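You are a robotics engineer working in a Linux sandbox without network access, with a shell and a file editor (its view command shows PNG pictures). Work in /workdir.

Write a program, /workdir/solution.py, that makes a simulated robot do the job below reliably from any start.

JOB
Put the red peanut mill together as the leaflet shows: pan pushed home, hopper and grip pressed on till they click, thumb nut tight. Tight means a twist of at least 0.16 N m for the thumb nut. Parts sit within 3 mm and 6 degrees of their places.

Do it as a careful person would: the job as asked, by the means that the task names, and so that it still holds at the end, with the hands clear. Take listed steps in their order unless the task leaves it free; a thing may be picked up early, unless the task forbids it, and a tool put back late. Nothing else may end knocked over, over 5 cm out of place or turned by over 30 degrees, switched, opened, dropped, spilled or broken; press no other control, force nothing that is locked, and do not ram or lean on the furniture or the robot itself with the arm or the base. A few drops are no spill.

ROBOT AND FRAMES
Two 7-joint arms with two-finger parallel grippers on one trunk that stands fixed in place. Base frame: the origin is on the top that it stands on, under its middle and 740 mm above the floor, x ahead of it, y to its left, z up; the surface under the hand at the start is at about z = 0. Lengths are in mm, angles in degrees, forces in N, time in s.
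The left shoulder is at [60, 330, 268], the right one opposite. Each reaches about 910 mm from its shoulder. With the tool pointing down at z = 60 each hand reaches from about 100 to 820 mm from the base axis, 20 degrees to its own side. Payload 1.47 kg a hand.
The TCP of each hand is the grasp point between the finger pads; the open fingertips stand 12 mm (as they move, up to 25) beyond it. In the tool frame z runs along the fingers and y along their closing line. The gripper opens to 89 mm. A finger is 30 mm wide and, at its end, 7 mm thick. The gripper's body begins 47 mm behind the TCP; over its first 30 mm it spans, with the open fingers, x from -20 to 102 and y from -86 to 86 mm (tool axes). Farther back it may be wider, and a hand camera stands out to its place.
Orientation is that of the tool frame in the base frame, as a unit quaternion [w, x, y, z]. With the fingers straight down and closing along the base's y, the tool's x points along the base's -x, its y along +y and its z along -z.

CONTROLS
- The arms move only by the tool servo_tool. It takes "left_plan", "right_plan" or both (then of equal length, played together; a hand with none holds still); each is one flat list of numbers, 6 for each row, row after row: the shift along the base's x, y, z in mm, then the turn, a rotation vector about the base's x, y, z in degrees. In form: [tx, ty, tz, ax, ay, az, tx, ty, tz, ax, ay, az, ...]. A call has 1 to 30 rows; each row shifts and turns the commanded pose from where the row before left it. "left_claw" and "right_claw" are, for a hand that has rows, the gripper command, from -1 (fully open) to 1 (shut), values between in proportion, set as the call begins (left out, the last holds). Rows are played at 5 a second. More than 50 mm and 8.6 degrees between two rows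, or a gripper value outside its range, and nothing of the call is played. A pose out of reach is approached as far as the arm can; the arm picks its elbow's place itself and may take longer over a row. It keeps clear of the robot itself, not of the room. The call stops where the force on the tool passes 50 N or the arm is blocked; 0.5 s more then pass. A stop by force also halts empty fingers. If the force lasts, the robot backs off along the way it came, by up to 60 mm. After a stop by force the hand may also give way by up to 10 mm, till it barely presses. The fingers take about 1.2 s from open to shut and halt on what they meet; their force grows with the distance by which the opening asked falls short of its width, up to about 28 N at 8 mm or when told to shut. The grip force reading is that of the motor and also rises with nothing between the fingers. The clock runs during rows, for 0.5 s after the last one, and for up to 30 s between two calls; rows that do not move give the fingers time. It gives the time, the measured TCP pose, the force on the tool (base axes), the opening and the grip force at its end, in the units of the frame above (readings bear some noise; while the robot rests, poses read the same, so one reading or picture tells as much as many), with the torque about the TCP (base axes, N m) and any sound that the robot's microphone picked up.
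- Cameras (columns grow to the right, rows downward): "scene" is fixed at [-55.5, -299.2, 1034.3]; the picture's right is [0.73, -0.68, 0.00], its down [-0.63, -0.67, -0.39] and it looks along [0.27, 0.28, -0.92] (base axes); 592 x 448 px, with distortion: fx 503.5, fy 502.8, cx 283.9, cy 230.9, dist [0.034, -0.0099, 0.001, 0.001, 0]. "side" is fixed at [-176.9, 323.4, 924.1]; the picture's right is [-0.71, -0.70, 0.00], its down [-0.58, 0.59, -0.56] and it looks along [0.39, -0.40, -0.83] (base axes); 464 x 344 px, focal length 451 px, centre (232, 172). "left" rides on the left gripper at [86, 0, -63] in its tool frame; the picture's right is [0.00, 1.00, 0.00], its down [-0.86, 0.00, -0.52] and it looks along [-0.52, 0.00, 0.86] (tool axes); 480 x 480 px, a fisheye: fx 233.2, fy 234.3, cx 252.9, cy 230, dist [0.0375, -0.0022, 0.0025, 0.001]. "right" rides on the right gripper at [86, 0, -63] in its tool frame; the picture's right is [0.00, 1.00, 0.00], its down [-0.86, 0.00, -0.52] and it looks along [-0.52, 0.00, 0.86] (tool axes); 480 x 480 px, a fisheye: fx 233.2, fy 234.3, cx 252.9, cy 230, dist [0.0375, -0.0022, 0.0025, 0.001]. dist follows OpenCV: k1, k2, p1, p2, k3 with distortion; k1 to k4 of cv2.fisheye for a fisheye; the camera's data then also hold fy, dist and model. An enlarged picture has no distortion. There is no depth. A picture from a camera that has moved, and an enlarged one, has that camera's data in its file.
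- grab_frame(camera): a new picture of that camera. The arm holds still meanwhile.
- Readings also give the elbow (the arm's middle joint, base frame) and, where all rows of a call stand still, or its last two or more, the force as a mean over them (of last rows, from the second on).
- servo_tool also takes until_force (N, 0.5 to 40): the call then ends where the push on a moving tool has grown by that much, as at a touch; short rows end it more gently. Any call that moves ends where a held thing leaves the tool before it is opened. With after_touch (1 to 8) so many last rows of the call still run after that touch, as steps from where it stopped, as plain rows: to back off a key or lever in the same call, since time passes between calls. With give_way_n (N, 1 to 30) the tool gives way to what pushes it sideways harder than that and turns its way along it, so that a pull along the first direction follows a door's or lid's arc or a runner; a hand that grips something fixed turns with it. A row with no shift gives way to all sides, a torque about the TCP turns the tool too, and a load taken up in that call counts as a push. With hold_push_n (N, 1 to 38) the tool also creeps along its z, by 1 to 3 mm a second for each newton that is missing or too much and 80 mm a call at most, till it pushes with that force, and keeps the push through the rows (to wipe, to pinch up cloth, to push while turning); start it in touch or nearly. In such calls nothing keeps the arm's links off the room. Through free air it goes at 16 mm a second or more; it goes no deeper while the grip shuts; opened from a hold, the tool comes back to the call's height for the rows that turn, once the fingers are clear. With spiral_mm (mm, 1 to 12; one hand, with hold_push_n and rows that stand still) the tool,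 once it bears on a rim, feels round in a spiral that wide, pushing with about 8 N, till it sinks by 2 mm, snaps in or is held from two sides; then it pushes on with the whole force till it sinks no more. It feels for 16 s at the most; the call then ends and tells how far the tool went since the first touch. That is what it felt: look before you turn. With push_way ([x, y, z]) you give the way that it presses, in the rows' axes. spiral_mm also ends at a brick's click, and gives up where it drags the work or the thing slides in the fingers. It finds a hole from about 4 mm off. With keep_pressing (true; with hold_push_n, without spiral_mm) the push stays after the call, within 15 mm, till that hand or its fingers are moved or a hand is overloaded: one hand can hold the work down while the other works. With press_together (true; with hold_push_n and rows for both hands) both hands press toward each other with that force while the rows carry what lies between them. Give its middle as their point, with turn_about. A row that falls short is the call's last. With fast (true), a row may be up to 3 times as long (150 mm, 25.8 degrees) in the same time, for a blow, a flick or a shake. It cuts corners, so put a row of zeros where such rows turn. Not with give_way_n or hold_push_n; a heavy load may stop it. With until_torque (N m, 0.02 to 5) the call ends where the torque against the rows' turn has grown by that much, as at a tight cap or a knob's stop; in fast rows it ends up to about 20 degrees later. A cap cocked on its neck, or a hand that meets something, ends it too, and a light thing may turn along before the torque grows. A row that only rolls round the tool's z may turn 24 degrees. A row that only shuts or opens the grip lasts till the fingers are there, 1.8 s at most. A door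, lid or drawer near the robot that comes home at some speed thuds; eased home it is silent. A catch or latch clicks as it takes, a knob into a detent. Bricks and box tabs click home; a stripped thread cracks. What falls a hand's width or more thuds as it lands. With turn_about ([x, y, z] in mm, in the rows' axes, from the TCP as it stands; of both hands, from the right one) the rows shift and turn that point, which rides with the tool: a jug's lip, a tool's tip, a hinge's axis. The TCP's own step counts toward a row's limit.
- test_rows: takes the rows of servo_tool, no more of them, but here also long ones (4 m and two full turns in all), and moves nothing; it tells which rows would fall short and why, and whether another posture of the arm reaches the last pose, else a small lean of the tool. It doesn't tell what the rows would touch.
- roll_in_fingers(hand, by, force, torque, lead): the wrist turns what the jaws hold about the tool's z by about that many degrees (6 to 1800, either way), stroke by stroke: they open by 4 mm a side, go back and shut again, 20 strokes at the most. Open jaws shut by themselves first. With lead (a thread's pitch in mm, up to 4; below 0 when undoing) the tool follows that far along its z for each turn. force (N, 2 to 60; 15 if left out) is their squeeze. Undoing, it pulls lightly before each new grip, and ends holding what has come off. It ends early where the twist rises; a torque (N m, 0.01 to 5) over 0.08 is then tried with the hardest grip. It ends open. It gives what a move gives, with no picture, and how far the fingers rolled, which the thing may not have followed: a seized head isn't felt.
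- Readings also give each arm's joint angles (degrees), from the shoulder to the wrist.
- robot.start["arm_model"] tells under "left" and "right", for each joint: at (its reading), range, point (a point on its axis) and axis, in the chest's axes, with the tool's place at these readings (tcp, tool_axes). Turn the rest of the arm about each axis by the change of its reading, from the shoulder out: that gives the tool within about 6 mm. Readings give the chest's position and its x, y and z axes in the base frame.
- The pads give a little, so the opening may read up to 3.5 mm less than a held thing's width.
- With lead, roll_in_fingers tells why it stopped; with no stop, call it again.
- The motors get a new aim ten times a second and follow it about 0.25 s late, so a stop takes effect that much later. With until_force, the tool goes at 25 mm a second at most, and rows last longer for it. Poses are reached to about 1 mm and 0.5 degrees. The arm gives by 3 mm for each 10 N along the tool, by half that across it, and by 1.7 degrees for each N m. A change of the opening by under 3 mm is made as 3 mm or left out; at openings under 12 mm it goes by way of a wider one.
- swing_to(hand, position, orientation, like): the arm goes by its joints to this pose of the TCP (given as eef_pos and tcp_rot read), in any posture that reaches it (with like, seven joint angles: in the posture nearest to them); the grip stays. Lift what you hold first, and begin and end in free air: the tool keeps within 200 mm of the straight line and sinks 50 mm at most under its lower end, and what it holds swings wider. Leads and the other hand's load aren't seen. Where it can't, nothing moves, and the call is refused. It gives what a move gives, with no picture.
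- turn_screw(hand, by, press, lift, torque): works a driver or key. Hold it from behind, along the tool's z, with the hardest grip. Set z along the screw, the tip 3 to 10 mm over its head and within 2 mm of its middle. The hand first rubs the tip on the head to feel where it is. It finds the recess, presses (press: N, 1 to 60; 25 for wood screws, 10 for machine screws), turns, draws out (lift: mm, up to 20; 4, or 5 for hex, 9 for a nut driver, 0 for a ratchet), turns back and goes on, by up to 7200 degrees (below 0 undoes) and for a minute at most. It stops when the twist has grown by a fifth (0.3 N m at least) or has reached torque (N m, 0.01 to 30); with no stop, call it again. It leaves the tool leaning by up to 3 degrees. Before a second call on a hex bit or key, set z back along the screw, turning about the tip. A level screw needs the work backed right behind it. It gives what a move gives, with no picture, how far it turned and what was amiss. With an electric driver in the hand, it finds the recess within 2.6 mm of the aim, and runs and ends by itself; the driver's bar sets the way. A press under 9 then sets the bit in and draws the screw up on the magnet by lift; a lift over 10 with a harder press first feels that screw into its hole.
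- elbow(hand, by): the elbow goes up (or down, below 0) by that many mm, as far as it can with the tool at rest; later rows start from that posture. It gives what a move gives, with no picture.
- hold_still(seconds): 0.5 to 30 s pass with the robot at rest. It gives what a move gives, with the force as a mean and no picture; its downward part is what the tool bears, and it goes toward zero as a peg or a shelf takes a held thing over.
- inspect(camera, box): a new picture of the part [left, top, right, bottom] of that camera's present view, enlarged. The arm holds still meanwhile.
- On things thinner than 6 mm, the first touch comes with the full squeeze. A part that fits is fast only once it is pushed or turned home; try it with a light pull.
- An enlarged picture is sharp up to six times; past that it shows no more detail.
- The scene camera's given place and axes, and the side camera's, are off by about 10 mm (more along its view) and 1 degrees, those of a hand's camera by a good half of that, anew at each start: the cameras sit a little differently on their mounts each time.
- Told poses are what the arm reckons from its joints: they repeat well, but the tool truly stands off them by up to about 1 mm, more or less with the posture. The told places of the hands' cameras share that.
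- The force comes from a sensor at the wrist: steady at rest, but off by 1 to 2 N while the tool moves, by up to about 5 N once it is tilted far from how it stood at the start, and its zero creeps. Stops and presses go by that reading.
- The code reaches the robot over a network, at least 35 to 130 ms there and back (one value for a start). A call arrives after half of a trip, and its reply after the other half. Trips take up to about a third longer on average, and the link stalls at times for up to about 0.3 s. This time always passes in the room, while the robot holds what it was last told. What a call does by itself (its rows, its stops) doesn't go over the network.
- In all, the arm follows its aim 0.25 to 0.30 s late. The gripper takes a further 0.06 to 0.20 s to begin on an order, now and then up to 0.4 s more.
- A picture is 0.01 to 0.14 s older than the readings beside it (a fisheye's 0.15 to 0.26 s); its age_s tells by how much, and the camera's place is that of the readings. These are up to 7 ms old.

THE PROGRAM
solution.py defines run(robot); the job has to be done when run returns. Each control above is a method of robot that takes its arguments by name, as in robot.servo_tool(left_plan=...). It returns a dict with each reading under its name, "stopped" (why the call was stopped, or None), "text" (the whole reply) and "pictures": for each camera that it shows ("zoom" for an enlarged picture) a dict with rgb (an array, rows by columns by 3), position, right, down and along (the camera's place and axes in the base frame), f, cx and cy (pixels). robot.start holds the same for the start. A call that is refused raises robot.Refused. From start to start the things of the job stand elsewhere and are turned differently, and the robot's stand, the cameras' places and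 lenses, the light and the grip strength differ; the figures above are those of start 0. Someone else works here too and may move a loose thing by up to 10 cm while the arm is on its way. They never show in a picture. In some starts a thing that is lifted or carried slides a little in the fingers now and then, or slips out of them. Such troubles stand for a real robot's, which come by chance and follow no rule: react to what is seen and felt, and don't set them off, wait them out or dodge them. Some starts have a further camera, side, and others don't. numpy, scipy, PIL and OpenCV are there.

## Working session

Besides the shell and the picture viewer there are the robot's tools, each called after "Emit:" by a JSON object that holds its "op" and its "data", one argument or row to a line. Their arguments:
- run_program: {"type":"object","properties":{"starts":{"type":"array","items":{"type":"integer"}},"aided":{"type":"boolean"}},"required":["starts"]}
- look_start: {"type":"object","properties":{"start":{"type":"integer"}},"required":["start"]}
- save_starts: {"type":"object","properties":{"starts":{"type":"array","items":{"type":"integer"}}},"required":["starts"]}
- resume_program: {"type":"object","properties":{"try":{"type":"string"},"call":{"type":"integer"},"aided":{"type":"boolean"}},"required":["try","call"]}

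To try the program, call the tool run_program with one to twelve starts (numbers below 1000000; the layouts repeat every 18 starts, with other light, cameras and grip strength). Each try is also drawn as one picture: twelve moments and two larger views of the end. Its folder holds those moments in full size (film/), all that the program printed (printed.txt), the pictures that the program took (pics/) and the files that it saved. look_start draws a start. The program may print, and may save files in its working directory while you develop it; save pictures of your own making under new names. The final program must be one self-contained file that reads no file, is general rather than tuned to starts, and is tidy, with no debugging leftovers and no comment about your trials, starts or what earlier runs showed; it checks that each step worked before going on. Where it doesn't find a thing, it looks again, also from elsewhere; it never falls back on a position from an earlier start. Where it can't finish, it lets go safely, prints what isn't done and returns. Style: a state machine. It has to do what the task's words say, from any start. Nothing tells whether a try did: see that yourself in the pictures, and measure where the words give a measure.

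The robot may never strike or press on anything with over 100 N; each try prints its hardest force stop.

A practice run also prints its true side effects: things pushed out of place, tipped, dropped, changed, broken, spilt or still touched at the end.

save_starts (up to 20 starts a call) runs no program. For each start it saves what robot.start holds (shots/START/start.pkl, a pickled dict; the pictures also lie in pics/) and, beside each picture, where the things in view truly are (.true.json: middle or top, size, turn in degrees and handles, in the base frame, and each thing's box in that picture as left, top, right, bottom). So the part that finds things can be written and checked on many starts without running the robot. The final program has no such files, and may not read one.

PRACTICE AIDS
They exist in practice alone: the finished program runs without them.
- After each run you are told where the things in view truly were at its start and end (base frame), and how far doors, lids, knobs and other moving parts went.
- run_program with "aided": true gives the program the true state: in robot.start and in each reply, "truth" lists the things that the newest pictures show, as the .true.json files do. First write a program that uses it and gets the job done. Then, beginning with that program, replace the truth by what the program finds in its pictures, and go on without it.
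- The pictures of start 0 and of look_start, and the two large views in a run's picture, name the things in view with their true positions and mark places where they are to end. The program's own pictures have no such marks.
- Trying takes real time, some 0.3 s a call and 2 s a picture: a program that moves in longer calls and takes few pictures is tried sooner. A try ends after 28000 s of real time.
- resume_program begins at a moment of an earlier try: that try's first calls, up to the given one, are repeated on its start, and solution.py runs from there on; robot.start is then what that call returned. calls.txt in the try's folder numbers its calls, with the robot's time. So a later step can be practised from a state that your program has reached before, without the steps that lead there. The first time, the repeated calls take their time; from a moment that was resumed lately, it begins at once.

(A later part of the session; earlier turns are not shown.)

```bash
cd /workdir && cat src/g1_world.py src/i_plan.py
```

```text
# ---------------------------------------------------------------- what is known of the bench

UPRIGHT = np.eye(4)
FIXTURES = [(TABLE, UPRIGHT), (STAND, UPRIGHT), *((FOOT, pose(foot)) for foot in FEET),
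            (Body([block(-600, 900, 690, 1200, 0, 1200, False)]), UPRIGHT)]
BACK_WALL = Body([block(193, 400, -1200, 1200, 0, 1200, False), block(-35, 400, -1200, 1200, 600, 1200, False)])
CLUTTER = Body([block(-90, 900, 570, 1200, 0, 130, False), block(-90, 900, -1200, -570, 0, 130, False)])
UNSEEN = [(BACK_WALL, shift(450)),
          (Body([Prism([[(440, 0), (900, 0), (900, 270), (586, 270)]], -900, 900, False)]), turn(EX, 90))]
PARTS_TOP = 105.0
PARTS_LAYER = Body([block(60, 900, -900, 900, 0, PARTS_TOP, False)])
FLOOR = (TABLE, BODIES["board"], BODIES["fittings"])


class World:
    def __init__(self):
        self.mill = self.board = self.leaflet = None
        self.mill_in_doubt = True
        self.loose = {}
        self.seats = {"mill": np.eye(4)}
        self.square = 0.0

    def assembly(self, without=None):
        """The mill and what is on it, in the mill's frame."""
        return [(BODIES[name], seat) for name, seat in self.seats.items() if name != without]

    def stack(self):
        """The mill and those parts on it that have no play."""
        return [(BODIES[name], seat) for name, seat in self.seats.items() if name not in ("pan", "crank", "grip")]

    def mounted(self, without=None):
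        return [(body, self.mill @ seat) for body, seat in self.assembly(without)]

    def seat(self, name):
        """Where a part goes now: the crank follows the auger's square and the grip the crank's pin."""
        if name == "crank":
            return SEATS[name] @ turn(EZ, self.square)
        if name == "grip":
            return self.seats.get("crank", SEATS["crank"]) @ inv(SEATS["crank"]) @ SEATS[name]
        return SEATS[name]

    def turn_crank(self, place):
        """Notes the crank's pose in the mill's frame; the grip goes along."""
        before, self.seats["crank"] = self.seat("grip"), place
        if "grip" in self.seats:
            self.seats["grip"] = self.seat("grip") @ inv(before) @ self.seats["grip"]

    def spot_mill(self, views):
        """Notes where the mill stands if one of some overviews shows it; tells whether one does."""
        body, fits = BODIES["mill"], []
        for view in filter(shows_red, views):
            for _, guess in Chart([view], [BOARD_TOP]).search(body, UPRIGHT, range(0, 360, 5), 2):
                if view.covers(view.project(apply(guess, body.centre)), 40)[0]:
                    fits += [Fit(self.stack(), guess @ turn(EZ, spin), [view], (5, 5, 8, 0.8, 0.8, 3))
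                             for spin in (0, 90, 180, 270)]
        fit = max(fits, key=lambda fit: fit.score, default=None)
        if fit is None or fit.score < 0.3:
            return False
        self.mill, self.mill_in_doubt = level(fit.pose, BOARD_TOP), False
        return True

    def furniture(self):
        if self.board is None or self.leaflet is None:
            return FIXTURES + UNSEEN
        return FIXTURES + [(BODIES["board"], self.board), (BODIES["fittings"], self.board),
                           (CLUTTER, shift(y=self.board[1, 3])), (BODIES["leaflet"], self.leaflet),
                           (BACK_WALL, self.leaflet @ turn(EX, -90))]

    def strewn(self, without=None):
        return [(BODIES[name], at) for name, at in self.loose.items() if name != without]

    def things(self, without=None):
        """Everything that is known to stand on the bench."""
        return self.furniture() + self.strewn(without) + self.mounted(without)

    def hazards(self):
        """What a swinging arm keeps clear of: it stays above any place where a part might lie."""
        if self.mill_in_doubt:
            return self.furniture() + [(PARTS_LAYER, UPRIGHT), (PARTS_LAYER, shift(z=80))]
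        return self.things() + [(PARTS_LAYER, UPRIGHT)]


# ---------------------------------------------------------------- choosing grasps and ways

ALL_ROUND = tuple(range(0, 360, 15))
GAPE = 14.0
LIFT = 128.0
SHOVE = 35.0
ENTRY_HEIGHT = 184.0
CLEAR_HEIGHT = 260.0

# Where the pads may bear on a part: the contact's middle, its half height, the part's width there,
# the headings that the tool may take, and what it costs to hold the part there.
Hold = namedtuple("Hold", "middle span width headings cost")
HOLDS = {"pan": [Hold((0, -17, 22), 12, 14, (90, 270), 0), Hold((0, 14, 20), 15, 52, (90, 270), 0.3),
                 Hold((0, 38, 20), 15, 52, (90, 270), 0.6),
                 Hold((-16, 37.5, 18), 15, 75, (0, 180), 1), Hold((16, 37.5, 18), 15, 75, (0, 180), 1)],
         "burr": [Hold((0, 0, 18), 5, 51, ALL_ROUND, 0)],
         "auger": [Hold((0, 0, 69), 12, 18.8, ALL_ROUND, 0), Hold((0, 0, 41), 13, 30.6, ALL_ROUND, 2)],
         "hopper": [Hold((0, 0, 42), 14, 59, ALL_ROUND, 0)],
         "cover": [Hold((0, 0, 12), 4.5, 59, ALL_ROUND, 0)],
         "crank": [Hold((0, 0, 5), 5, 29, ALL_ROUND, 0), Hold((35, 0, 5), 5, 14, (0, 180), 0.8)],
         "nut": [Hold((0, 0, 9.5), 5.5, 26.8, ALL_ROUND, 0)],
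         "grip": [Hold((0, 0, 27), 3.5, 29, ALL_ROUND, 0)]}

# The turn about its axis after which a part fits again, and how far from its seat it is lined up.
PERIODS = {"pan": 360, "burr": 180, "auger": 15, "hopper": 15, "cover": 15, "crank": 360, "nut": 15, "grip": 15}
GATES = {"pan": (0, -82, 1.5), "burr": (0, 0, 18), "auger": (0, 0, 108), "hopper": (0, 0, 18), "cover": (0, 0, 34),
         "crank": (0, 0, 25), "nut": (0, 0, 16), "grip": (0, 0, 22)}

# How far a part is brought by sight, from its seat, and what it costs to stop there.
STOPS = {"pan": [((0, -short, 1.5), short / 60) for short in (0, 20, 40, 60)], "auger": [((0, 0, 94), 0)],
         "nut": [((0, 0, 9), 0)]}

# Where fingertips push a part home: the point, the direction, their opening, the tool's headings and tilts, the cost.
Push = namedtuple("Push", "point way opening headings tilts cost")
PUSHES = {"pan": [Push((0, -30, 17), EY, 0, (0, 90, 180, 270), (-30, -15, 0, 15, 30, 45), 0),
                  Push((0, -30, 17), EY, 0, (45, 135, 225, 315), (-15, 0, 15), 2),
                  Push((0, -10, 17), EY, 22, (90, 270), (-30, -15, 0, 15, 30), 0)],
          "hopper": [Push((0, 0, 56), -EZ, 46, ALL_ROUND, (0,), 0)],
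          "grip": [Push((0, 0, 38), -EZ, 0, ALL_ROUND, (0,), 0)]}

# The greatest tilt at which a part that is let go on the board still rights itself, and how far it may fall there.
RIGHTING = {"pan": 60, "burr": 60, "auger": 15, "hopper": 30, "cover": 60, "crank": 75, "nut": 60, "grip": 15}
TILTS = (0, 180, *range(15, 106, 15), *range(-15, -106, -15))
MOST_FALL = 9.0

Grasp = namedtuple("Grasp", "name pose width")
Option = namedtuple("Option", "cost hand posture way detail")


@functools.cache
def grasp_table(hold):
    """Tool poses in the part's frame, with their costs, leans, headings and numbers for their kinds."""
    line = np.linspace(-hold.span, hold.span, 21)
    table = []
    for kind, (lean, aside, depth) in enumerate(itertools.product(
            range(-165, 181, 15), (0, -7, 7, -12, 12), (1.5, 3, 4.5, 7, 11, 16))):
        tool = tool_down((0, 0, 0), 0, lean) @ shift(aside, 0, depth)
        x, _, z = apply(inv(tool), np.outer(line, EZ)).T
        inside = np.min([15 - np.abs(x), -z, 38 + z], 0)
        borne = np.mean(np.clip(inside / 3, 0, 1)) * 2 * hold.span
        if borne > min(5.5, 0.9 * hold.span) and inside.max() > 2.5:
            cost = hold.cost + 8 / borne + max(0, 5 - inside.max()) / 2
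            cost += abs(aside) / 60 + depth / 100 + (lean > 0) * 0.2
            tool = tool @ shift(z=-fingertip(hold.width))
            table += [(pose(hold.middle) @ turn(EZ, yaw) @ tool, cost, lean, yaw, kind) for yaw in hold.headings]
    return [np.array(column) for column in zip(*table)]


def raised(poses, offsets):
    poses = np.array(poses, float)
    poses[..., :3, 3] += offsets
    return poses


def approach(tools):
    """The ways down to some tool poses, the last stretch in the plane of the pads; they slant in toward a foot."""
    closing, spots = tools[..., :3, 1], tools[..., :3, 3]
    near = raised(tools, 50 * unit(EZ - closing[..., 2:] * closing))
    top = np.minimum(spots[..., 2:] + LIFT, np.maximum(spots[..., 2:] + 60, CLEAR_HEIGHT))
    out = (spots - FEET[(spots[..., 1] < 0).astype(int)]) * (1, 1, 0)
    aside = unit(unit(out) + 0.5 * EX) * np.maximum(0, 175 - np.linalg.norm(out, axis=-1, keepdims=True))
    return np.stack([raised(near, aside + EZ * (top - near[..., 2, 3:])), near, tools], -3)


def stations(ways, spacing=30.0):
    """Poses all along the ways, from their ends back."""
    yield ways[:, -1]
    for leg in reversed(range(ways.shape[1] - 1)):
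        a, b = ways[:, leg + 1], ways[:, leg]
        count = int(np.ceil(np.linalg.norm((a - b)[:, :3, 3], axis=1).max(initial=0) / spacing))
        yield from (a + (b - a) * (i + 1) / count for i in range(count))


def tightness(costs, things, poses, balls, least, enough):
    """The costs, raised where the spheres come near the things at any of the poses."""
    extra = np.where(np.isfinite(costs), 0, np.inf)
    for at in poses:
        alive = np.flatnonzero(np.isfinite(extra))
        if len(alive):
            batches = np.array_split(at[alive], 1 + len(alive) * len(balls) // 60000)
            room = np.concatenate([room_among(things, carried(batch, balls), enough) for batch in batches])
            near = (np.maximum(0, enough - room) / (enough - least)) ** 2
            extra[alive] = np.maximum(extra[alive], np.where(room < least, np.inf, near))
    return costs + extra


def gripper_tightness(costs, things, ways, opening):
    costs = tightness(costs, things, stations(ways), pad_balls(opening), 1.0, 3.5)
    return tightness(costs, things, stations(ways), shell_balls(opening), 2, 12)


def grasp_tightness(costs, things, ways, width):
    costs = tightness(costs, things, [ways[:, -1]], pad_balls(width), 0.8, 2.5)
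    return gripper_tightness(costs, things, ways, width + GAPE)


def slant_cost(tools):
    """Fingers that point down are best; they never point upward."""
    down = -tools[:, 2, 2]
    return np.where(down > -0.2, 1.5 * (1 - down), np.inf)


def landings(name, grasps, width):
    """For each of the tilts about the closing line and each grasp: the part's attitude, how high above the
    board it has to be let go for the gripper to stay clear, and what it costs to leave it so."""
    balls, points = np.vstack([gripper_balls(width + GAPE), pad_balls(width)]), BODIES[name].creases[::3, :3]
    attitudes, falls, costs = np.tile(UPRIGHT, (len(TILTS), len(grasps), 1, 1)), [], []
    for tilt, attitude in zip(TILTS, attitudes):
        attitude[:, :3, :3] = Rotation.from_rotvec(tilt * unit(grasps[:, :3, 1] * (1, 1, 0)), degrees=True).as_matrix()
        tools = attitude @ grasps
        gripper = tools[:, 2, 3] + (tools[:, 2, :3] @ balls[:, :3].T - balls[:, 3]).min(1)
        falls.append(np.maximum(0, (attitude[:, 2, :3] @ points.T).min(1) - gripper + 2.5))
        rest = abs(tilt) / 6 if abs(tilt) <= RIGHTING[name] else 16 + abs(abs(tilt) - 90) / 5
        costs.append(np.where(falls[-1] > MOST_FALL, np.inf, rest + falls[-1] / 2 + slant_cost(tools)))
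    return attitudes, np.array(falls), np.array(costs)


def backed_off(tools, ways, thing, opening):
    """The tool poses, moved against their ways till the pads just touch the thing."""
    for _ in range(20):
        overlap = -room_among([thing], carried(tools, pad_balls(opening)))
        tools = raised(tools, -np.maximum(0, overlap)[:, None] * ways)
    return tools


def least_of(labels, costs):
    """For each entry, the least cost among those with its label."""
    least = np.full(labels.max() + 1, np.inf)
    np.minimum.at(least, labels, costs)
    return least[labels]


def leading(labels, costs, count):
    """Whether each entry is among the cheapest few of those with its label."""
    order = np.lexsort((costs, labels))
    rank = np.empty(len(order), int)
    rank[order] = np.arange(len(order)) - np.searchsorted(labels[order], labels[order])
    return (rank < count) & np.isfinite(costs)


def cheapest(options):
    return sorted(options, key=lambda option: option.cost)


class Planner:
    def __init__(self, arms, world):
        self.arms, self.world = arms, world

    def shared_reach(self, hand, ways, costs, attitudes, things):
        """The costs with the arm's strain, worked out once for each attitude of the tool."""
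        alive = np.flatnonzero(np.isfinite(costs))
        _, first, back = np.unique(attitudes[alive], return_index=True, return_inverse=True)
        costs = costs.copy()
        costs[alive] += reach(self.arms[hand], ways[alive[first]], things)[0][back]
        return costs

    def options(self, hands, ways, costs, things, details, most=48):
        """The cheapest of some ways that an arm can follow."""
        best = np.argsort(costs)[:min(most, np.isfinite(costs).sum())]
        return cheapest(Option(costs[i] + strain, hand, posture, ways[i], details[i]) for hand in hands
                        for i, strain, posture in zip(best, *reach(self.arms[hand], ways[best], things))
                        if strain < np.inf)

    def seating(self, name):
        """The part's paths into the mill with their costs; past the stop the auger slides on, the crank turns."""
        seat = self.world.seat(name)
        gate = seat @ pose(GATES[name])
        entry = raised(gate, EZ * (ENTRY_HEIGHT - gate[2, 3]))
        onward = [SEATS[name]] * (name in ("auger", "crank"))
        return [(self.world.mill @ np.array([entry, gate, seat @ pose(stop), *onward]), cost)
                for stop, cost in STOPS.get(name, [((0, 0, 0), 0)])]

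    def lifting_costs(self, name, place, ways, width, costs):
        """What it costs to come down on a part and to lift it."""
        own = [(BODIES[name], place)]
        costs = tightness(costs + slant_cost(ways[:, -1]), own, [ways[:, -1]], pad_balls(width), -1.3, -1)
        costs = grasp_tightness(costs, self.world.things(name), ways, width)
        return tightness(costs, own, stations(ways), gripper_balls(width + GAPE), 2, 4)

    def fitting_costs(self, name, path, grasps, width, costs):
        """What it costs to bring a part along a path into the mill and to draw the hand away."""
        ways, things = path @ grasps[:, None], self.world.things(name)
        costs = costs + slant_cost(ways[:, -1])
        if name == "nut":
            costs[(grasps[:, 2, 2] > -0.998) | (np.hypot(*grasps[:, :2, 3].T) > 2.5)] = np.inf
        if name == "pan" and len(path) > 1:
            rest = [(body, at) for body, at in things if body is not BODIES["mill"]]
            costs += tightness(np.zeros(1), rest, stations(path[None]), body_balls(BODIES[name]), 2, 6)
            costs = gripper_tightness(costs, things, approach(ways[:, -1]), width + GAPE)
        return ways, grasp_tightness(costs, things, ways, width)

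    def picks(self, name, place, paths):
        """Ways to pick a part up with a grasp in which it can be brought along one of the paths."""
        return cheapest(option for hold in HOLDS[name] for option in self.picks_at(name, place, paths, hold))

    def picks_at(self, name, place, paths, hold):
        things = self.world.things(name)
        grasps, priors, leans, yaws, kinds = grasp_table(hold)
        attitudes, twins = leans * 360 + yaws, kinds * 360 + yaws % PERIODS[name]
        ways, kept = approach(place @ grasps), True

        def wanted(costs):
            return np.where(np.isfinite(least_of(twins, costs)), 0, np.inf)

        # The first round weighs only the ways' ends, and keeps the best few grasps of each attitude.
        for start in (2, 0):
            costs = self.lifting_costs(name, place, ways[:, start:], hold.width, np.where(kept, priors, np.inf))
            fittings = [self.fitting_costs(name, path[start:], grasps, hold.width, wanted(costs) + cost)
                        for path, cost in paths]
            kept = leading(attitudes, costs + least_of(twins, np.min([each for _, each in fittings], 0)), 2)
        for hand in HANDS:
            total = self.shared_reach(hand, ways, np.where(kept, costs, np.inf), attitudes, things)
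            total += least_of(twins, np.min([self.shared_reach(hand, inward, each + wanted(total), attitudes, things)
                                             for inward, each in fittings], 0))
            total[~leading(attitudes, total, 1)] = np.inf
            picking = reach(self.arms[hand], ways[best := np.argsort(total)[:16]], things)
            yield from (Option(total[i], hand, posture, ways[i], Grasp(name, grasps[i], hold.width))
                        for i, strain, posture in zip(best, *picking) if total[i] + strain < np.inf)

    def detours(self, name, place, surcharge):
        """Ways to pick a part up just to set it down better."""
        found = []
        for hold in HOLDS[name]:
            grasps, priors, leans, yaws, _ = grasp_table(hold)
            ways = approach(place @ grasps)
            costs = self.lifting_costs(name, place, ways[:, 2:], hold.width, priors + surcharge)
            alive = np.isfinite(costs)
            if alive.any():
                costs[alive] += landings(name, grasps[alive], hold.width)[2].min(0)
            costs[~leading(leans * 360 + yaws, costs, 2)] = np.inf
            costs = self.lifting_costs(name, place, ways, hold.width, costs)
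            costs[~leading(leans * 360 + yaws, costs, 1)] = np.inf
            found += self.options(HANDS, ways, costs, self.world.things(name),
                                  [Grasp(name, grasp, hold.width) for grasp in grasps], 250)
        return cheapest(found)

    def fittings(self, hand, grasp):
        """Ways to bring the held part into the mill."""
        name, found = grasp.name, []
        turns = np.array([turn(EZ, spin) for spin in range(0, 360, PERIODS[name])])
        for path, cost in self.seating(name):
            ways, costs = self.fitting_costs(name, path, turns @ grasp.pose, grasp.width, cost)
            found += self.options([hand], ways, costs, self.world.things(name), path @ turns[:, None])
        return cheapest(found)

    def awkwardness(self, name, spots, middle):
        """How crowded some spots are for a part, and how far they are from where the hands work best."""
        things = [thing for thing in self.world.things(name) if thing[0] not in FLOOR[:2]]
        room = room_among(things, np.c_[spots, np.full(len(spots), BODIES[name].radius)][:, None], 60)
        return (60 - room) / 25 + np.linalg.norm(spots[:, :2] - middle, axis=1) / 150

    def free_spots(self, hand, name):
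        """Two good places on the board to set a part down, with their costs."""
        grid = itertools.product(range(-260, 261, 20), range(-100, 101, 20), [BOARD_TOP])
        spots = apply(self.world.board, list(grid))
        costs = self.awkwardness(name, spots, (350, 150 * side(hand)))
        for _ in range(2):
            yield spots[best := costs.argmin()], costs[best]
            costs[np.linalg.norm(spots - spots[best], axis=1) < 100] = np.inf

    def set_downs(self, hand, grasp):
        """Ways to set the held part down on the board, as nearly upright as the grasp allows."""
        body, things, paths, costs = BODIES[grasp.name], self.world.things(grasp.name), [], []
        attitudes, falls, rests = (each[:, 0] for each in landings(grasp.name, grasp.pose[None], grasp.width))
        for (spot, crowding), i in itertools.product(self.free_spots(hand, grasp.name), np.argsort(rests)[:6]):
            lean = attitudes[i] @ pose(-body.centre)
            lean = shift(z=falls[i] - body.lowest(lean)) @ lean
            paths += [[pose(spot + z * EZ) @ turn(EZ, yaw) @ lean for z in (LIFT, 50, 0)] for yaw in ALL_ROUND]
            costs += [crowding + rests[i]] * len(ALL_ROUND)
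        paths, solids = np.array(paths), [thing for thing in things if thing[0] not in FLOOR[:2]]
        ways = paths @ grasp.pose
        costs = tightness(np.array(costs), solids, [paths[:, -1]], body_balls(body), 3, 15)
        return self.options([hand], ways, grasp_tightness(costs, things, ways, grasp.width), things, paths, 150)

    def nudges(self, name):
        """Ways to shove a part toward free room with the shut fingers; one that stands on its edge topples."""
        place, things = self.world.loose[name], self.world.things(name)
        part, points = (BODIES[name], place), apply(place, BODIES[name].creases[::3, :3])
        middle = points.mean(0)
        styles = list(itertools.product(ALL_ROUND, (90, 270), (-30, 0, 30), (-60, -40, 0, 40)))
        shoves = np.array([turn(EZ, style[0])[:3, 0] for style in styles])
        tools = np.array([tool_down(middle, yaw + roll, lean) @ turn(EX, tilt) for yaw, roll, tilt, lean in styles])
        tools = raised(tools, np.maximum(0, points[:, 2].min() + 3 + 15 * np.abs(tools[:, 2, :1]) - middle[2]) * EZ)
        tools = backed_off(tools @ shift(z=-fingertip(0)), shoves, part, 0)
        ready, end = (raised(tools, length * shoves) for length in (-6, SHOVE))
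        ways = np.concatenate([approach(ready)[:, ::2], end[:, None]], 1)
        costs = slant_cost(ready) + self.awkwardness(name, middle + SHOVE * shoves, (350, 0))
        costs += np.linalg.norm(tools[:, :2, 3] - middle[:2], axis=1) / 20
        course = stations(raised(np.tile(UPRIGHT, (len(ways), 2, 1, 1)), shoves[:, None] * [[4], [SHOVE]]), 8)
        costs = tightness(costs, things, course, np.c_[points + 3 * EZ, np.zeros(len(points))], -0.5, 1)
        costs = tightness(costs, [part], stations(ways[:, :2]), gripper_balls(0), 2, 4)
        return self.options(HANDS, ways, gripper_tightness(costs, things, ways, 0), things, ways)

    def pushes(self, name, short):
        """Ways to push a part home, or nearer to it, that stands short of its seat."""
        seat, things, found = self.world.mill @ self.world.seat(name), self.world.things(name), []
        for push, left in itertools.product(PUSHES[name], (0, 15, 35)[:1 + (short > 25) + (short > 45)]):
            tools = np.array([pose(push.point) @ turn(EX, tilt) @ tool_down((0, 0, 0), yaw) @
                              shift(z=-fingertip(push.opening)) for tilt in push.tilts for yaw in push.headings])
            tools = backed_off(tools, push.way, (BODIES[name], UPRIGHT), push.opening)
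            ready, end = (seat @ raised(tools, -push.way * back) for back in (short + 7, left))
            ways = np.concatenate([approach(ready)[:, ::2], end[:, None]], 1)
            costs = gripper_tightness(push.cost + slant_cost(ready) / 3 + left / 15, things, ways, push.opening)
            costs = tightness(costs, [(BODIES[name], UPRIGHT)], [tools], shell_balls(push.opening), 2, 6)
            found += self.options(HANDS, ways, costs, things, [(push.opening, left)] * len(ways))
        return cheapest(found)
```

```bash
cd /workdir && cat src/h_scout.py src/j_work.py
```

```text
# ---------------------------------------------------------------- moving and looking

# The middles of the overviews on the left hand's side, and of those farther out where a part may roll.
PATCHES = ((400, 110), (140, 110), (150, 370), (400, 370))
OUTSKIRTS = ((560, 400), (330, 520))


class Scout:
    """Moves the arms through free air and looks at things."""

    def __init__(self, rig, world):
        self.rig, self.world = rig, world
        self.load = dict.fromkeys(HANDS)

    def balls(self, hand):
        balls = gripper_balls(self.rig.opening(hand))
        if self.load[hand]:
            name, grasp, _ = self.load[hand]
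            balls = np.vstack([balls, carried(inv(grasp), body_balls(BODIES[name]))[0]])
        return balls

    def arm_balls(self, hand):
        return whole_arm(self.rig.arms[hand], self.rig.joints(hand))[0]

    def travel(self, hand, posture):
        """Swings to a posture; tells whether there was a way."""
        router = Router(self.rig.arms[hand], self.world.hazards(), self.balls(hand), self.arm_balls(other(hand)))
        refused = []
        while len(refused) < 3 and (route := router.route(self.rig.joints(hand), posture, refused)):
            taken = len(list(itertools.takewhile(lambda stop: self.rig.swing(hand, stop), route)))
            if taken >= len(route) - 1:
                return taken == len(route)
            refused.append(route[taken])
        return False

    def aim(self, hand, point, distances, slants, dislike=None, shun=None):
        """Points the camera at a point; slant is the line of sight's angle from the vertical.

        dislike gives a cost for each camera place; shun are spheres that the arm has to leave room for.
        """
        arm, mount, things = self.rig.arms[hand], self.rig.mounts[hand], self.world.hazards()
        sight = unit(mount[:3, :3] @ (0, -0.3, 1))
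        tools = np.array([pose(point) @ tool_down((0, 0, 0), yaw, slant - angle(sight, EZ)) @
                          pose(-mount[:3, 3] - distance * sight)
                          for yaw in range(0, 360, 20) for slant in slants for distance in distances])
        tools = tools[room_among(things, carried(tools, self.balls(hand))) > 20]
        if not len(tools):
            return False
        costs, postures = reach(arm, tools[:, None], things)
        others = self.arm_balls(other(hand))
        others = others if shun is None else np.vstack([others, shun])
        costs[room_between(whole_arm(arm, postures), others) < 25] = np.inf
        eyes = (tools @ mount)[:, :3, 3]
        line = point + np.linspace(0.25, 1, 16)[:, None] * (eyes - point)[:, None]
        line = np.concatenate([line, np.full((*line.shape[:2], 1), 6.0)], 2)
        screens = [(body, at) for body, at in things if body is not PARTS_LAYER]
        costs += 3 * (room_among(screens, line) < 0) + 3 * (room_between(line, others) < -10)
        costs += np.abs(postures - self.rig.joints(hand)).max(1) / 400 + (dislike(eyes) if dislike else 0)
        return any(self.travel(hand, postures[i]) for i in np.argsort(costs)[:5] if np.isfinite(costs[i]))

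    def retire(self, hand):
        """Takes an arm out to its own side."""
        return self.aim(hand, np.array([330, 400 * side(hand), 0.0]), [380, 440], (0, 12))

    def make_room(self, hand):
        """Takes the other arm aside, if need be after this one has got out of its way."""
        return self.retire(other(hand)) or (self.retire(hand) and self.retire(other(hand)))

    def lookout(self, point):
        """The hand that is to look at a point; the other arm goes aside if it is near."""
        hand = HANDS[int(point[1] < 0)]
        hand = other(hand) if self.load[hand] else hand
        if np.linalg.norm((self.arm_balls(other(hand))[7:, :2] - point[:2]), axis=1).min() < 280:
            self.make_room(hand)
        return hand

    def overview(self, hand, x, y):
        """A view of a patch of the table with the tool's pose, if the hand can get there."""
        point = np.array([x, y, 0.0])
        if not self.aim(hand, point, [400], (-8, 0, 8, 16), lambda eyes: np.hypot(*(eyes - point)[:, :2].T) / 150):
            return []
        return [(hand, self.rig.tool(hand), self.rig.look(hand, point, 220))]

    def sweep(self, patches=PATCHES):
        """Overviews of the bench."""
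        for hand in HANDS + HANDS[:1]:
            if abs(self.rig.tool(hand)[1, 3]) < 300:
                self.retire(hand)
        shots = []
        for hand in HANDS:
            shots += [shot for x, y in patches for shot in self.overview(hand, x, y * side(hand))]
        return shots

    def views_round(self, point):
        """Overviews of the surroundings of a point."""
        hand = self.lookout(point)
        return [view for aside in (-60, 60) for _, _, view in self.overview(hand, point[0], point[1] + aside)]

    def calibrate(self, hand):
        """Finds out how the camera truly sits on the hand, from the mill as seen from several sides."""
        sightings = []
        for bearing, slant in ((0, 45), (-70, 40), (70, 40), (180, 8)):
            point = apply(self.world.mill, (0, -15, 60))
            wanted = turn(EZ, bearing + 90 * side(hand))[:2, 0]
            if self.aim(hand, point, [270, 320], [slant], lambda eyes: -8 * unit((eyes - point)[:, :2]) @ wanted):
                view = self.rig.look(hand, point, 115)
                fit = Fit(self.world.assembly(), self.world.mill, [view], (9, 9, 9, 0.8, 0.8, 2))
                if fit.score > 0.3:
                    sightings.append((self.rig.tool(hand), fit))
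        self.retire(hand)
        if len(sightings) < 3:
            raise Trouble(f"the {hand} camera didn't see the mill from enough sides")
        mount, mill, miss = solve_mount(sightings, self.rig.mounts[hand], self.world.mill)
        if miss > 1.5:
            raise Trouble(f"the {hand} camera's views of the mill don't agree")
        self.rig.mounts[hand], self.world.mill = mount, mill

    def close_views(self, point, radius, front=(0, 0, 0)):
        """Two views of a point from different sides, and from its front if it has one."""
        views, hand = [], self.lookout(point)

        def dislike(eyes):
            lines = unit((eyes - point) * (1, 1, 0))
            alike = sum(6 * np.abs(lines[:, :2] @ unit((view.eye - point)[:2]) + 0.3) for view in views)
            return alike + (eyes - point)[:, 2] / 60 + 8 * np.maximum(0, 0.3 - lines @ front)

        for _ in range(2):
            if self.aim(hand, point, [215, 260, 310], [22, 35], dislike):
                views.append(self.rig.look(hand, point, radius))
        return views

    def examine(self, name, guess, again=True):
        """Notes where a loose part lies if a close look finds it near the guess; tells whether it did."""
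        self.world.loose.pop(name, None)
        body, point, things = BODIES[name], apply(guess, BODIES[name].centre), self.world.things(name)
        views = self.close_views(point, body.radius + 25)
        heights = body.lowest(guess) // 8 * 8 + np.array([-8, 0, 8, 16])
        chart = Chart(views, heights[heights >= 0], around(point, 90))
        guesses = [guess] + [fit.pose for fit in find_part(name, chart, self.world, 1, True)]
        fit = best_fit(body, guesses, views, (2, 2, 2, 7, 7, 4), things)
        for _ in range(3 if fit.score > 0.15 else 0):
            tilted = [fit.pose @ turn(axis, 16, body.centre) for axis in (EX, -EX, EY, -EY)]
            alike = lookalikes(name, fit.pose, views, things)
            rival = best_fit(body, tilted + alike, views, (2, 2, 2, 6, 6, 4), things)
            if not rival.beats(fit, 0.015):
                break
            fit = rival
        if fit.score > 0.35 and np.linalg.norm(apply(fit.pose, body.centre) - point) > 22:
            return again and self.examine(name, fit.pose, False)
        clear = fit.score > (0.4 if len(fit.scores) > 1 else 0.5) and min(fit.scores) > 0.3 and fit.weakest > 0.2
        if clear and not shows_through(body, fit.pose, views, self.world.mounted(name)):
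            same_way_up = name != "hopper" or fit.pose[:3, 2] @ guess[:3, 2] > -0.3
            self.world.loose[name] = fit.pose if same_way_up else fit.pose @ turned_over(name)
        return name in self.world.loose

    def locate(self, name, chart, count=4, tumbled=True):
        """Looks closely at the places where the chart seems to show the part; tells whether it was at one."""
        visited = []
        for fit in find_part(name, chart, self.world, count, tumbled):
            point = apply(fit.pose, BODIES[name].centre)
            if len(visited) < count and all(np.linalg.norm(point - each) > 20 for each in visited):
                visited.append(point)
                if self.examine(name, fit.pose):
                    return True
        return False


# ---------------------------------------------------------------- handling parts

TOUCH = 7.0
CRANK_PLAY = 1.8
PINCH = (0, 0, 16)


class Worker(Scout):
    """Takes hold of parts, measures them against the mill and moves them near other things."""

    def __init__(self, rig, world):
        super().__init__(rig, world)
        self.exits = {hand: [] for hand in HANDS}
        self.attempt, self.flops = [], []

    def misgiving(self, option):
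        """The option's cost, raised for each time that one much like it has ended in trouble."""
        return option.cost + 3 * sum(np.all(np.less(gap(option.way[-1], flop), (25, 20))) for flop in self.flops)

    def swept(self, option):
        arm = self.rig.arms[option.hand]
        return whole_arm(arm, arm.solve(option.way, option.posture, 12)[0]).reshape(-1, 4)

    def begin(self, options, opening=None):
        """Takes an arm to the start of the best of the options that it has a way to."""
        tried = []
        for option in sorted(options, key=self.misgiving):
            hand = option.hand
            if any(hand == each.hand and np.abs(option.posture - each.posture).max() < 25 for each in tried):
                continue
            if opening and abs(opening(option) - self.rig.opening(hand)) > 2:
                self.rig.jaws(hand, opening(option))
            free = room_between(self.swept(option)[None], self.arm_balls(other(hand)))[0] > 40
            if free and self.travel(hand, option.posture) or self.make_room(hand) and self.travel(hand, option.posture):
                if self.rig.can_follow(hand, option.way[1:]):
                    self.attempt = [option.way[-1]]
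                    return option
            tried.append(option)
        raise Blocked("no way was found")

    def creep(self, hand, goal):
        """Goes straight to a pose until something is touched; tells whether the hand fell short."""
        touched = self.rig.move(hand, goal, 25, until_force=TOUCH)
        return gap(self.rig.tool(hand), goal)[0] > (2 if touched else 4)

    def ease(self, hand, goals, way, limit):
        """Goes through poses a small step apart, yielding to side forces, until the hand pushes along the
        way with the limit or something snaps in; tells whether that happened."""
        rig, aside = self.rig, np.zeros(3)
        zero, snaps = rig.force(hand), rig.snaps
        for goal in goals:
            stopped = rig.move(hand, raised(goal, aside), 25, until_force=limit + 4)
            force = rig.force(hand) - zero
            if stopped or -force @ way > limit or rig.snaps > snaps:
                return True
            across = force - (force @ way) * way
            aside += 0.1 * across * (np.linalg.norm(across) > 1.5)
        return False

    def withdraw(self, hand):
        """Goes back out by the way that the hand came in."""
        while self.exits[hand]:
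            goal = self.exits[hand].pop()
            if all(self.rig.move(hand, goal, until_force=15) for _ in range(2)):
                raise Trouble(f"the {hand} hand was caught on its way out")

    def let_go(self, hand):
        grasp, self.load[hand] = self.load[hand], None
        self.rig.jaws(hand, grasp.width + GAPE)
        self.withdraw(hand)

    def spans(self, hand, grasp):
        """Whether the jaws stand as far apart as they should in a grasp."""
        return -3.6 < self.rig.opening(hand) - grasp.width < 3

    def check_hold(self, hand):
        grasp = self.load[hand]
        if not self.rig.grips(hand):
            raise Trouble(f"the {grasp.name} isn't in the {hand} hand")
        if not self.spans(hand, grasp):
            raise Slipped(f"the {grasp.name} has slipped in the {hand} hand")

    def held(self, hand):
        return self.rig.tool(hand) @ inv(self.load[hand].pose)

    def confirm(self, hand, name, place):
        """Where a part lies, by a look from the hand that is about to take it."""
        body, things = BODIES[name], self.world.things(name)
        views = [self.rig.look(hand, apply(place, body.centre), body.radius + 15)]
        fit = best_fit(body, [place], views, (2.5, 2.5, 0.4, 0.7, 0.7, 2.5), things)
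        if fit.points < 60:
            return place
        if fit.score < 0.42:
            rival = best_fit(body, [place], views, (12, 12, 0.4, 0.7, 0.7, 12), things)
            if fit.score < 0.25 or rival.beats(fit, 0.08):
                raise Trouble(f"the {name} isn't where it was")
        return fit.pose

    def take(self, options, place):
        """Shuts a hand on a part; tells which hand."""
        option = self.begin(options, lambda option: option.detail.width + GAPE)
        hand, grasp = option.hand, option.detail
        self.exits[hand] = []
        for station in (1, 2):
            place = self.confirm(hand, grasp.name, place)
            way = approach(place @ grasp.pose)
            self.exits[hand].append(way[station - 1])
            if self.creep(hand, way[station]):
                raise Trouble(f"the {hand} hand met something on its way to the {grasp.name}")
        self.rig.jaws(hand, 0)
        if not self.spans(hand, grasp):
            self.rig.jaws(hand, grasp.width + GAPE)
            raise Trouble(f"the {hand} hand didn't get a good hold of the {grasp.name}")
        self.load[hand] = grasp
        return hand

    def watch(self, hand, point, tool, shun, front):
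        """Sets the other hand's camera where it sees a point from another side than this hand's will."""
        own = unit((tool @ self.rig.mounts[hand])[:3, 3] - point)

        def dislike(eyes):
            lines = unit(eyes - point)
            return (4 * (lines @ own) ** 2 + 6 * (lines @ tool[:3, 1]) ** 2 + 2 * lines[:, 2] +
                    8 * np.maximum(0, 0.2 - lines @ front) + np.linalg.norm(eyes - point, axis=1) / 100)

        return self.aim(other(hand), point, [260, 320, 400], [30, 47, 62], dislike, shun)

    def anchor(self, views, point, name, place):
        """Sets the cameras' poses right by the mill as their views show it, the named part aside."""
        world, part = self.world, [(BODIES[name], place)]
        found = [(view, Fit(world.assembly(name), world.mill, [view], (1.5, 1.5, 1, 0.2, 0.2, 0.5), part,
                            apply(inv(world.mill), point))) for view in views]
        sure = [fit for _, fit in found if fit.points > 150]
        drifts = [np.hypot(*(apply(fit.pose @ inv(world.mill), point) - point)[:2]) for fit in sure if fit.score > 0.25]
        if sure and max(drifts, default=np.inf) > 3.5:
            raise Moved("the mill isn't where it was")
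        if len(sure) == 2 and min(fit.score for fit in sure) > 0.3:
            world.mill = level(blend(sure[0].pose, sure[1].pose, 0.5), BOARD_TOP)
        for view, fit in found:
            if fit.score > 0.25:
                view.camera = world.mill @ inv(fit.pose) @ view.camera
        if "crank" in world.seats and name in ("nut", "grip") and len(views) > 1:
            others = [thing for thing in world.mounted(name) if thing[0] is not BODIES["crank"]] + part
            fit = best_fit(BODIES["crank"], [world.mill @ world.seats["crank"]], views, (0.6, 0.6, 0.6, 1, 1.2, 3),
                           others, pivot=np.zeros(3), play=0.2, frame=world.mill)
            if fit.score < 0.25:
                raise Moved("the crank isn't as it was")
            world.turn_crank(inv(world.mill) @ fit.pose)

    def measure(self, hand, cameras, point, radius, at_mill):
        """Finds out how the part sits in the hand."""
        self.check_hold(hand)
        grasp, held = self.load[hand], self.held(hand)
        views = [self.rig.look(camera, point, radius) for camera in cameras]
        if at_mill:
            self.anchor(views, point, grasp.name, held)
        tool, things = self.rig.tool(hand), self.world.things(grasp.name)

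        def fitted(tips, spread):
            across = np.cross(EY, grasp.pose[2, :3])
            guesses = [tool @ turn(across, roll, PINCH) @ turn(EY, pitch, PINCH) @ inv(grasp.pose)
                       for pitch, roll in tips]
            return best_fit(BODIES[grasp.name], guesses, views, spread, things, pivot=apply(grasp.pose, PINCH),
                            play=0.2, frame=tool)

        fit = fitted([(0, 0)], (2.5, 1.2, 2.5, 2, 4, 2))
        if fit.score < 0.42:
            tips = [*itertools.product(range(-60, 61, 15), [0]), *itertools.product((-10, 10), (-22, -11, 11, 22))]
            rival = fitted(tips, (5, 1.8, 5, 3, 7, 3))
            fit = rival if rival.beats(fit, 0.04) else fit
        if fit.score < 0.25:
            raise Slipped(f"the {grasp.name} wasn't made out in the {hand} hand")
        place = by_lugs(fit.pose, views, things) if grasp.name == "burr" else fit.pose
        self.load[hand] = grasp._replace(pose=inv(place) @ tool)

    def slide_down(self, hand, zero):
        """Takes the held auger down the rod by feel; zero is the wrench in free air.

        Where it binds it is tipped the way that the rod twists it; where it sticks it is tried a little aside.
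        """
        rig, top, seat = self.rig, apply(self.world.mill, ROD_TOP * EZ), self.world.mill @ SEATS["auger"]
        goal, aside, tries = rig.tool(hand), (0, 0), itertools.cycle(arc(0.8, count=4))
        for _ in range(70):
            stopped = rig.move(hand, shift(*aside) @ goal, 25, until_force=10)
            self.check_hold(hand)
            (force, torque), bottom = rig.wrench(hand) - zero, self.held(hand)[:3, 3]
            short, stuck = bottom[2] - seat[2, 3], stopped or force[2] > 4
            if short < 0.7 + 4 * stuck:
                return
            if force[2] > 1.5:
                pivot = (bottom + top) / 2
                moment = (torque + np.cross(rig.tool(hand)[:3, 3] - pivot, force)) * (1, 1, 0)
                goal = turn(moment, min(1.2, np.linalg.norm(moment) / 200), pivot) @ goal
            if stuck and short < 20:
                aside = next(tries)
            yielding = 0.1 * force[:2] * (np.hypot(*force[:2]) > 1.5)
            goal = shift(*yielding, rig.tool(hand)[2, 3] - goal[2, 3] + (2 if stuck else -min(4, short + 1))) @ goal
        raise Trouble("it wouldn't go down the rod")

    def swivel(self, hand):
        """Turns the held crank about the rod till it points as the leaflet shows, and on by its play."""
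        def pointing():
            return heading((inv(world.mill) @ self.held(hand))[:3, 0])

        world = self.world
        aim = -np.clip(pointing(), -CRANK_PLAY, CRANK_PLAY)
        for _ in range(4):
            start, off = self.rig.tool(hand), pointing() - aim
            if abs(off) > 0.8:
                spins = np.linspace(0, -off, 2 + int(abs(off) / 4))[1:]
                self.ease(hand, [turn(EZ, spin, world.mill[:3, 3]) @ start for spin in spins], -EZ, 8)
        world.square = 0.0
        world.turn_crank(SEATS["crank"] @ turn(EZ, pointing() - aim))
        self.exits[hand] = [shift(z=55) @ self.rig.tool(hand)]

    def screw_down(self, hand):
        """Rolls the held nut on until it is tight; tells whether it is."""
        for _ in range(6):
            reply = self.rig.call("roll_in_fingers", hand=hand, by=1800, lead=1.0, torque=0.25, force=20)
            self.rig.aims[hand], self.rig.settled = self.rig.tool(hand), False
            self.exits[hand] = [shift(z=55) @ self.rig.tool(hand)]
            if reply["stopped"]:
                return "torque asked for" in reply["stopped"]
        return False
```

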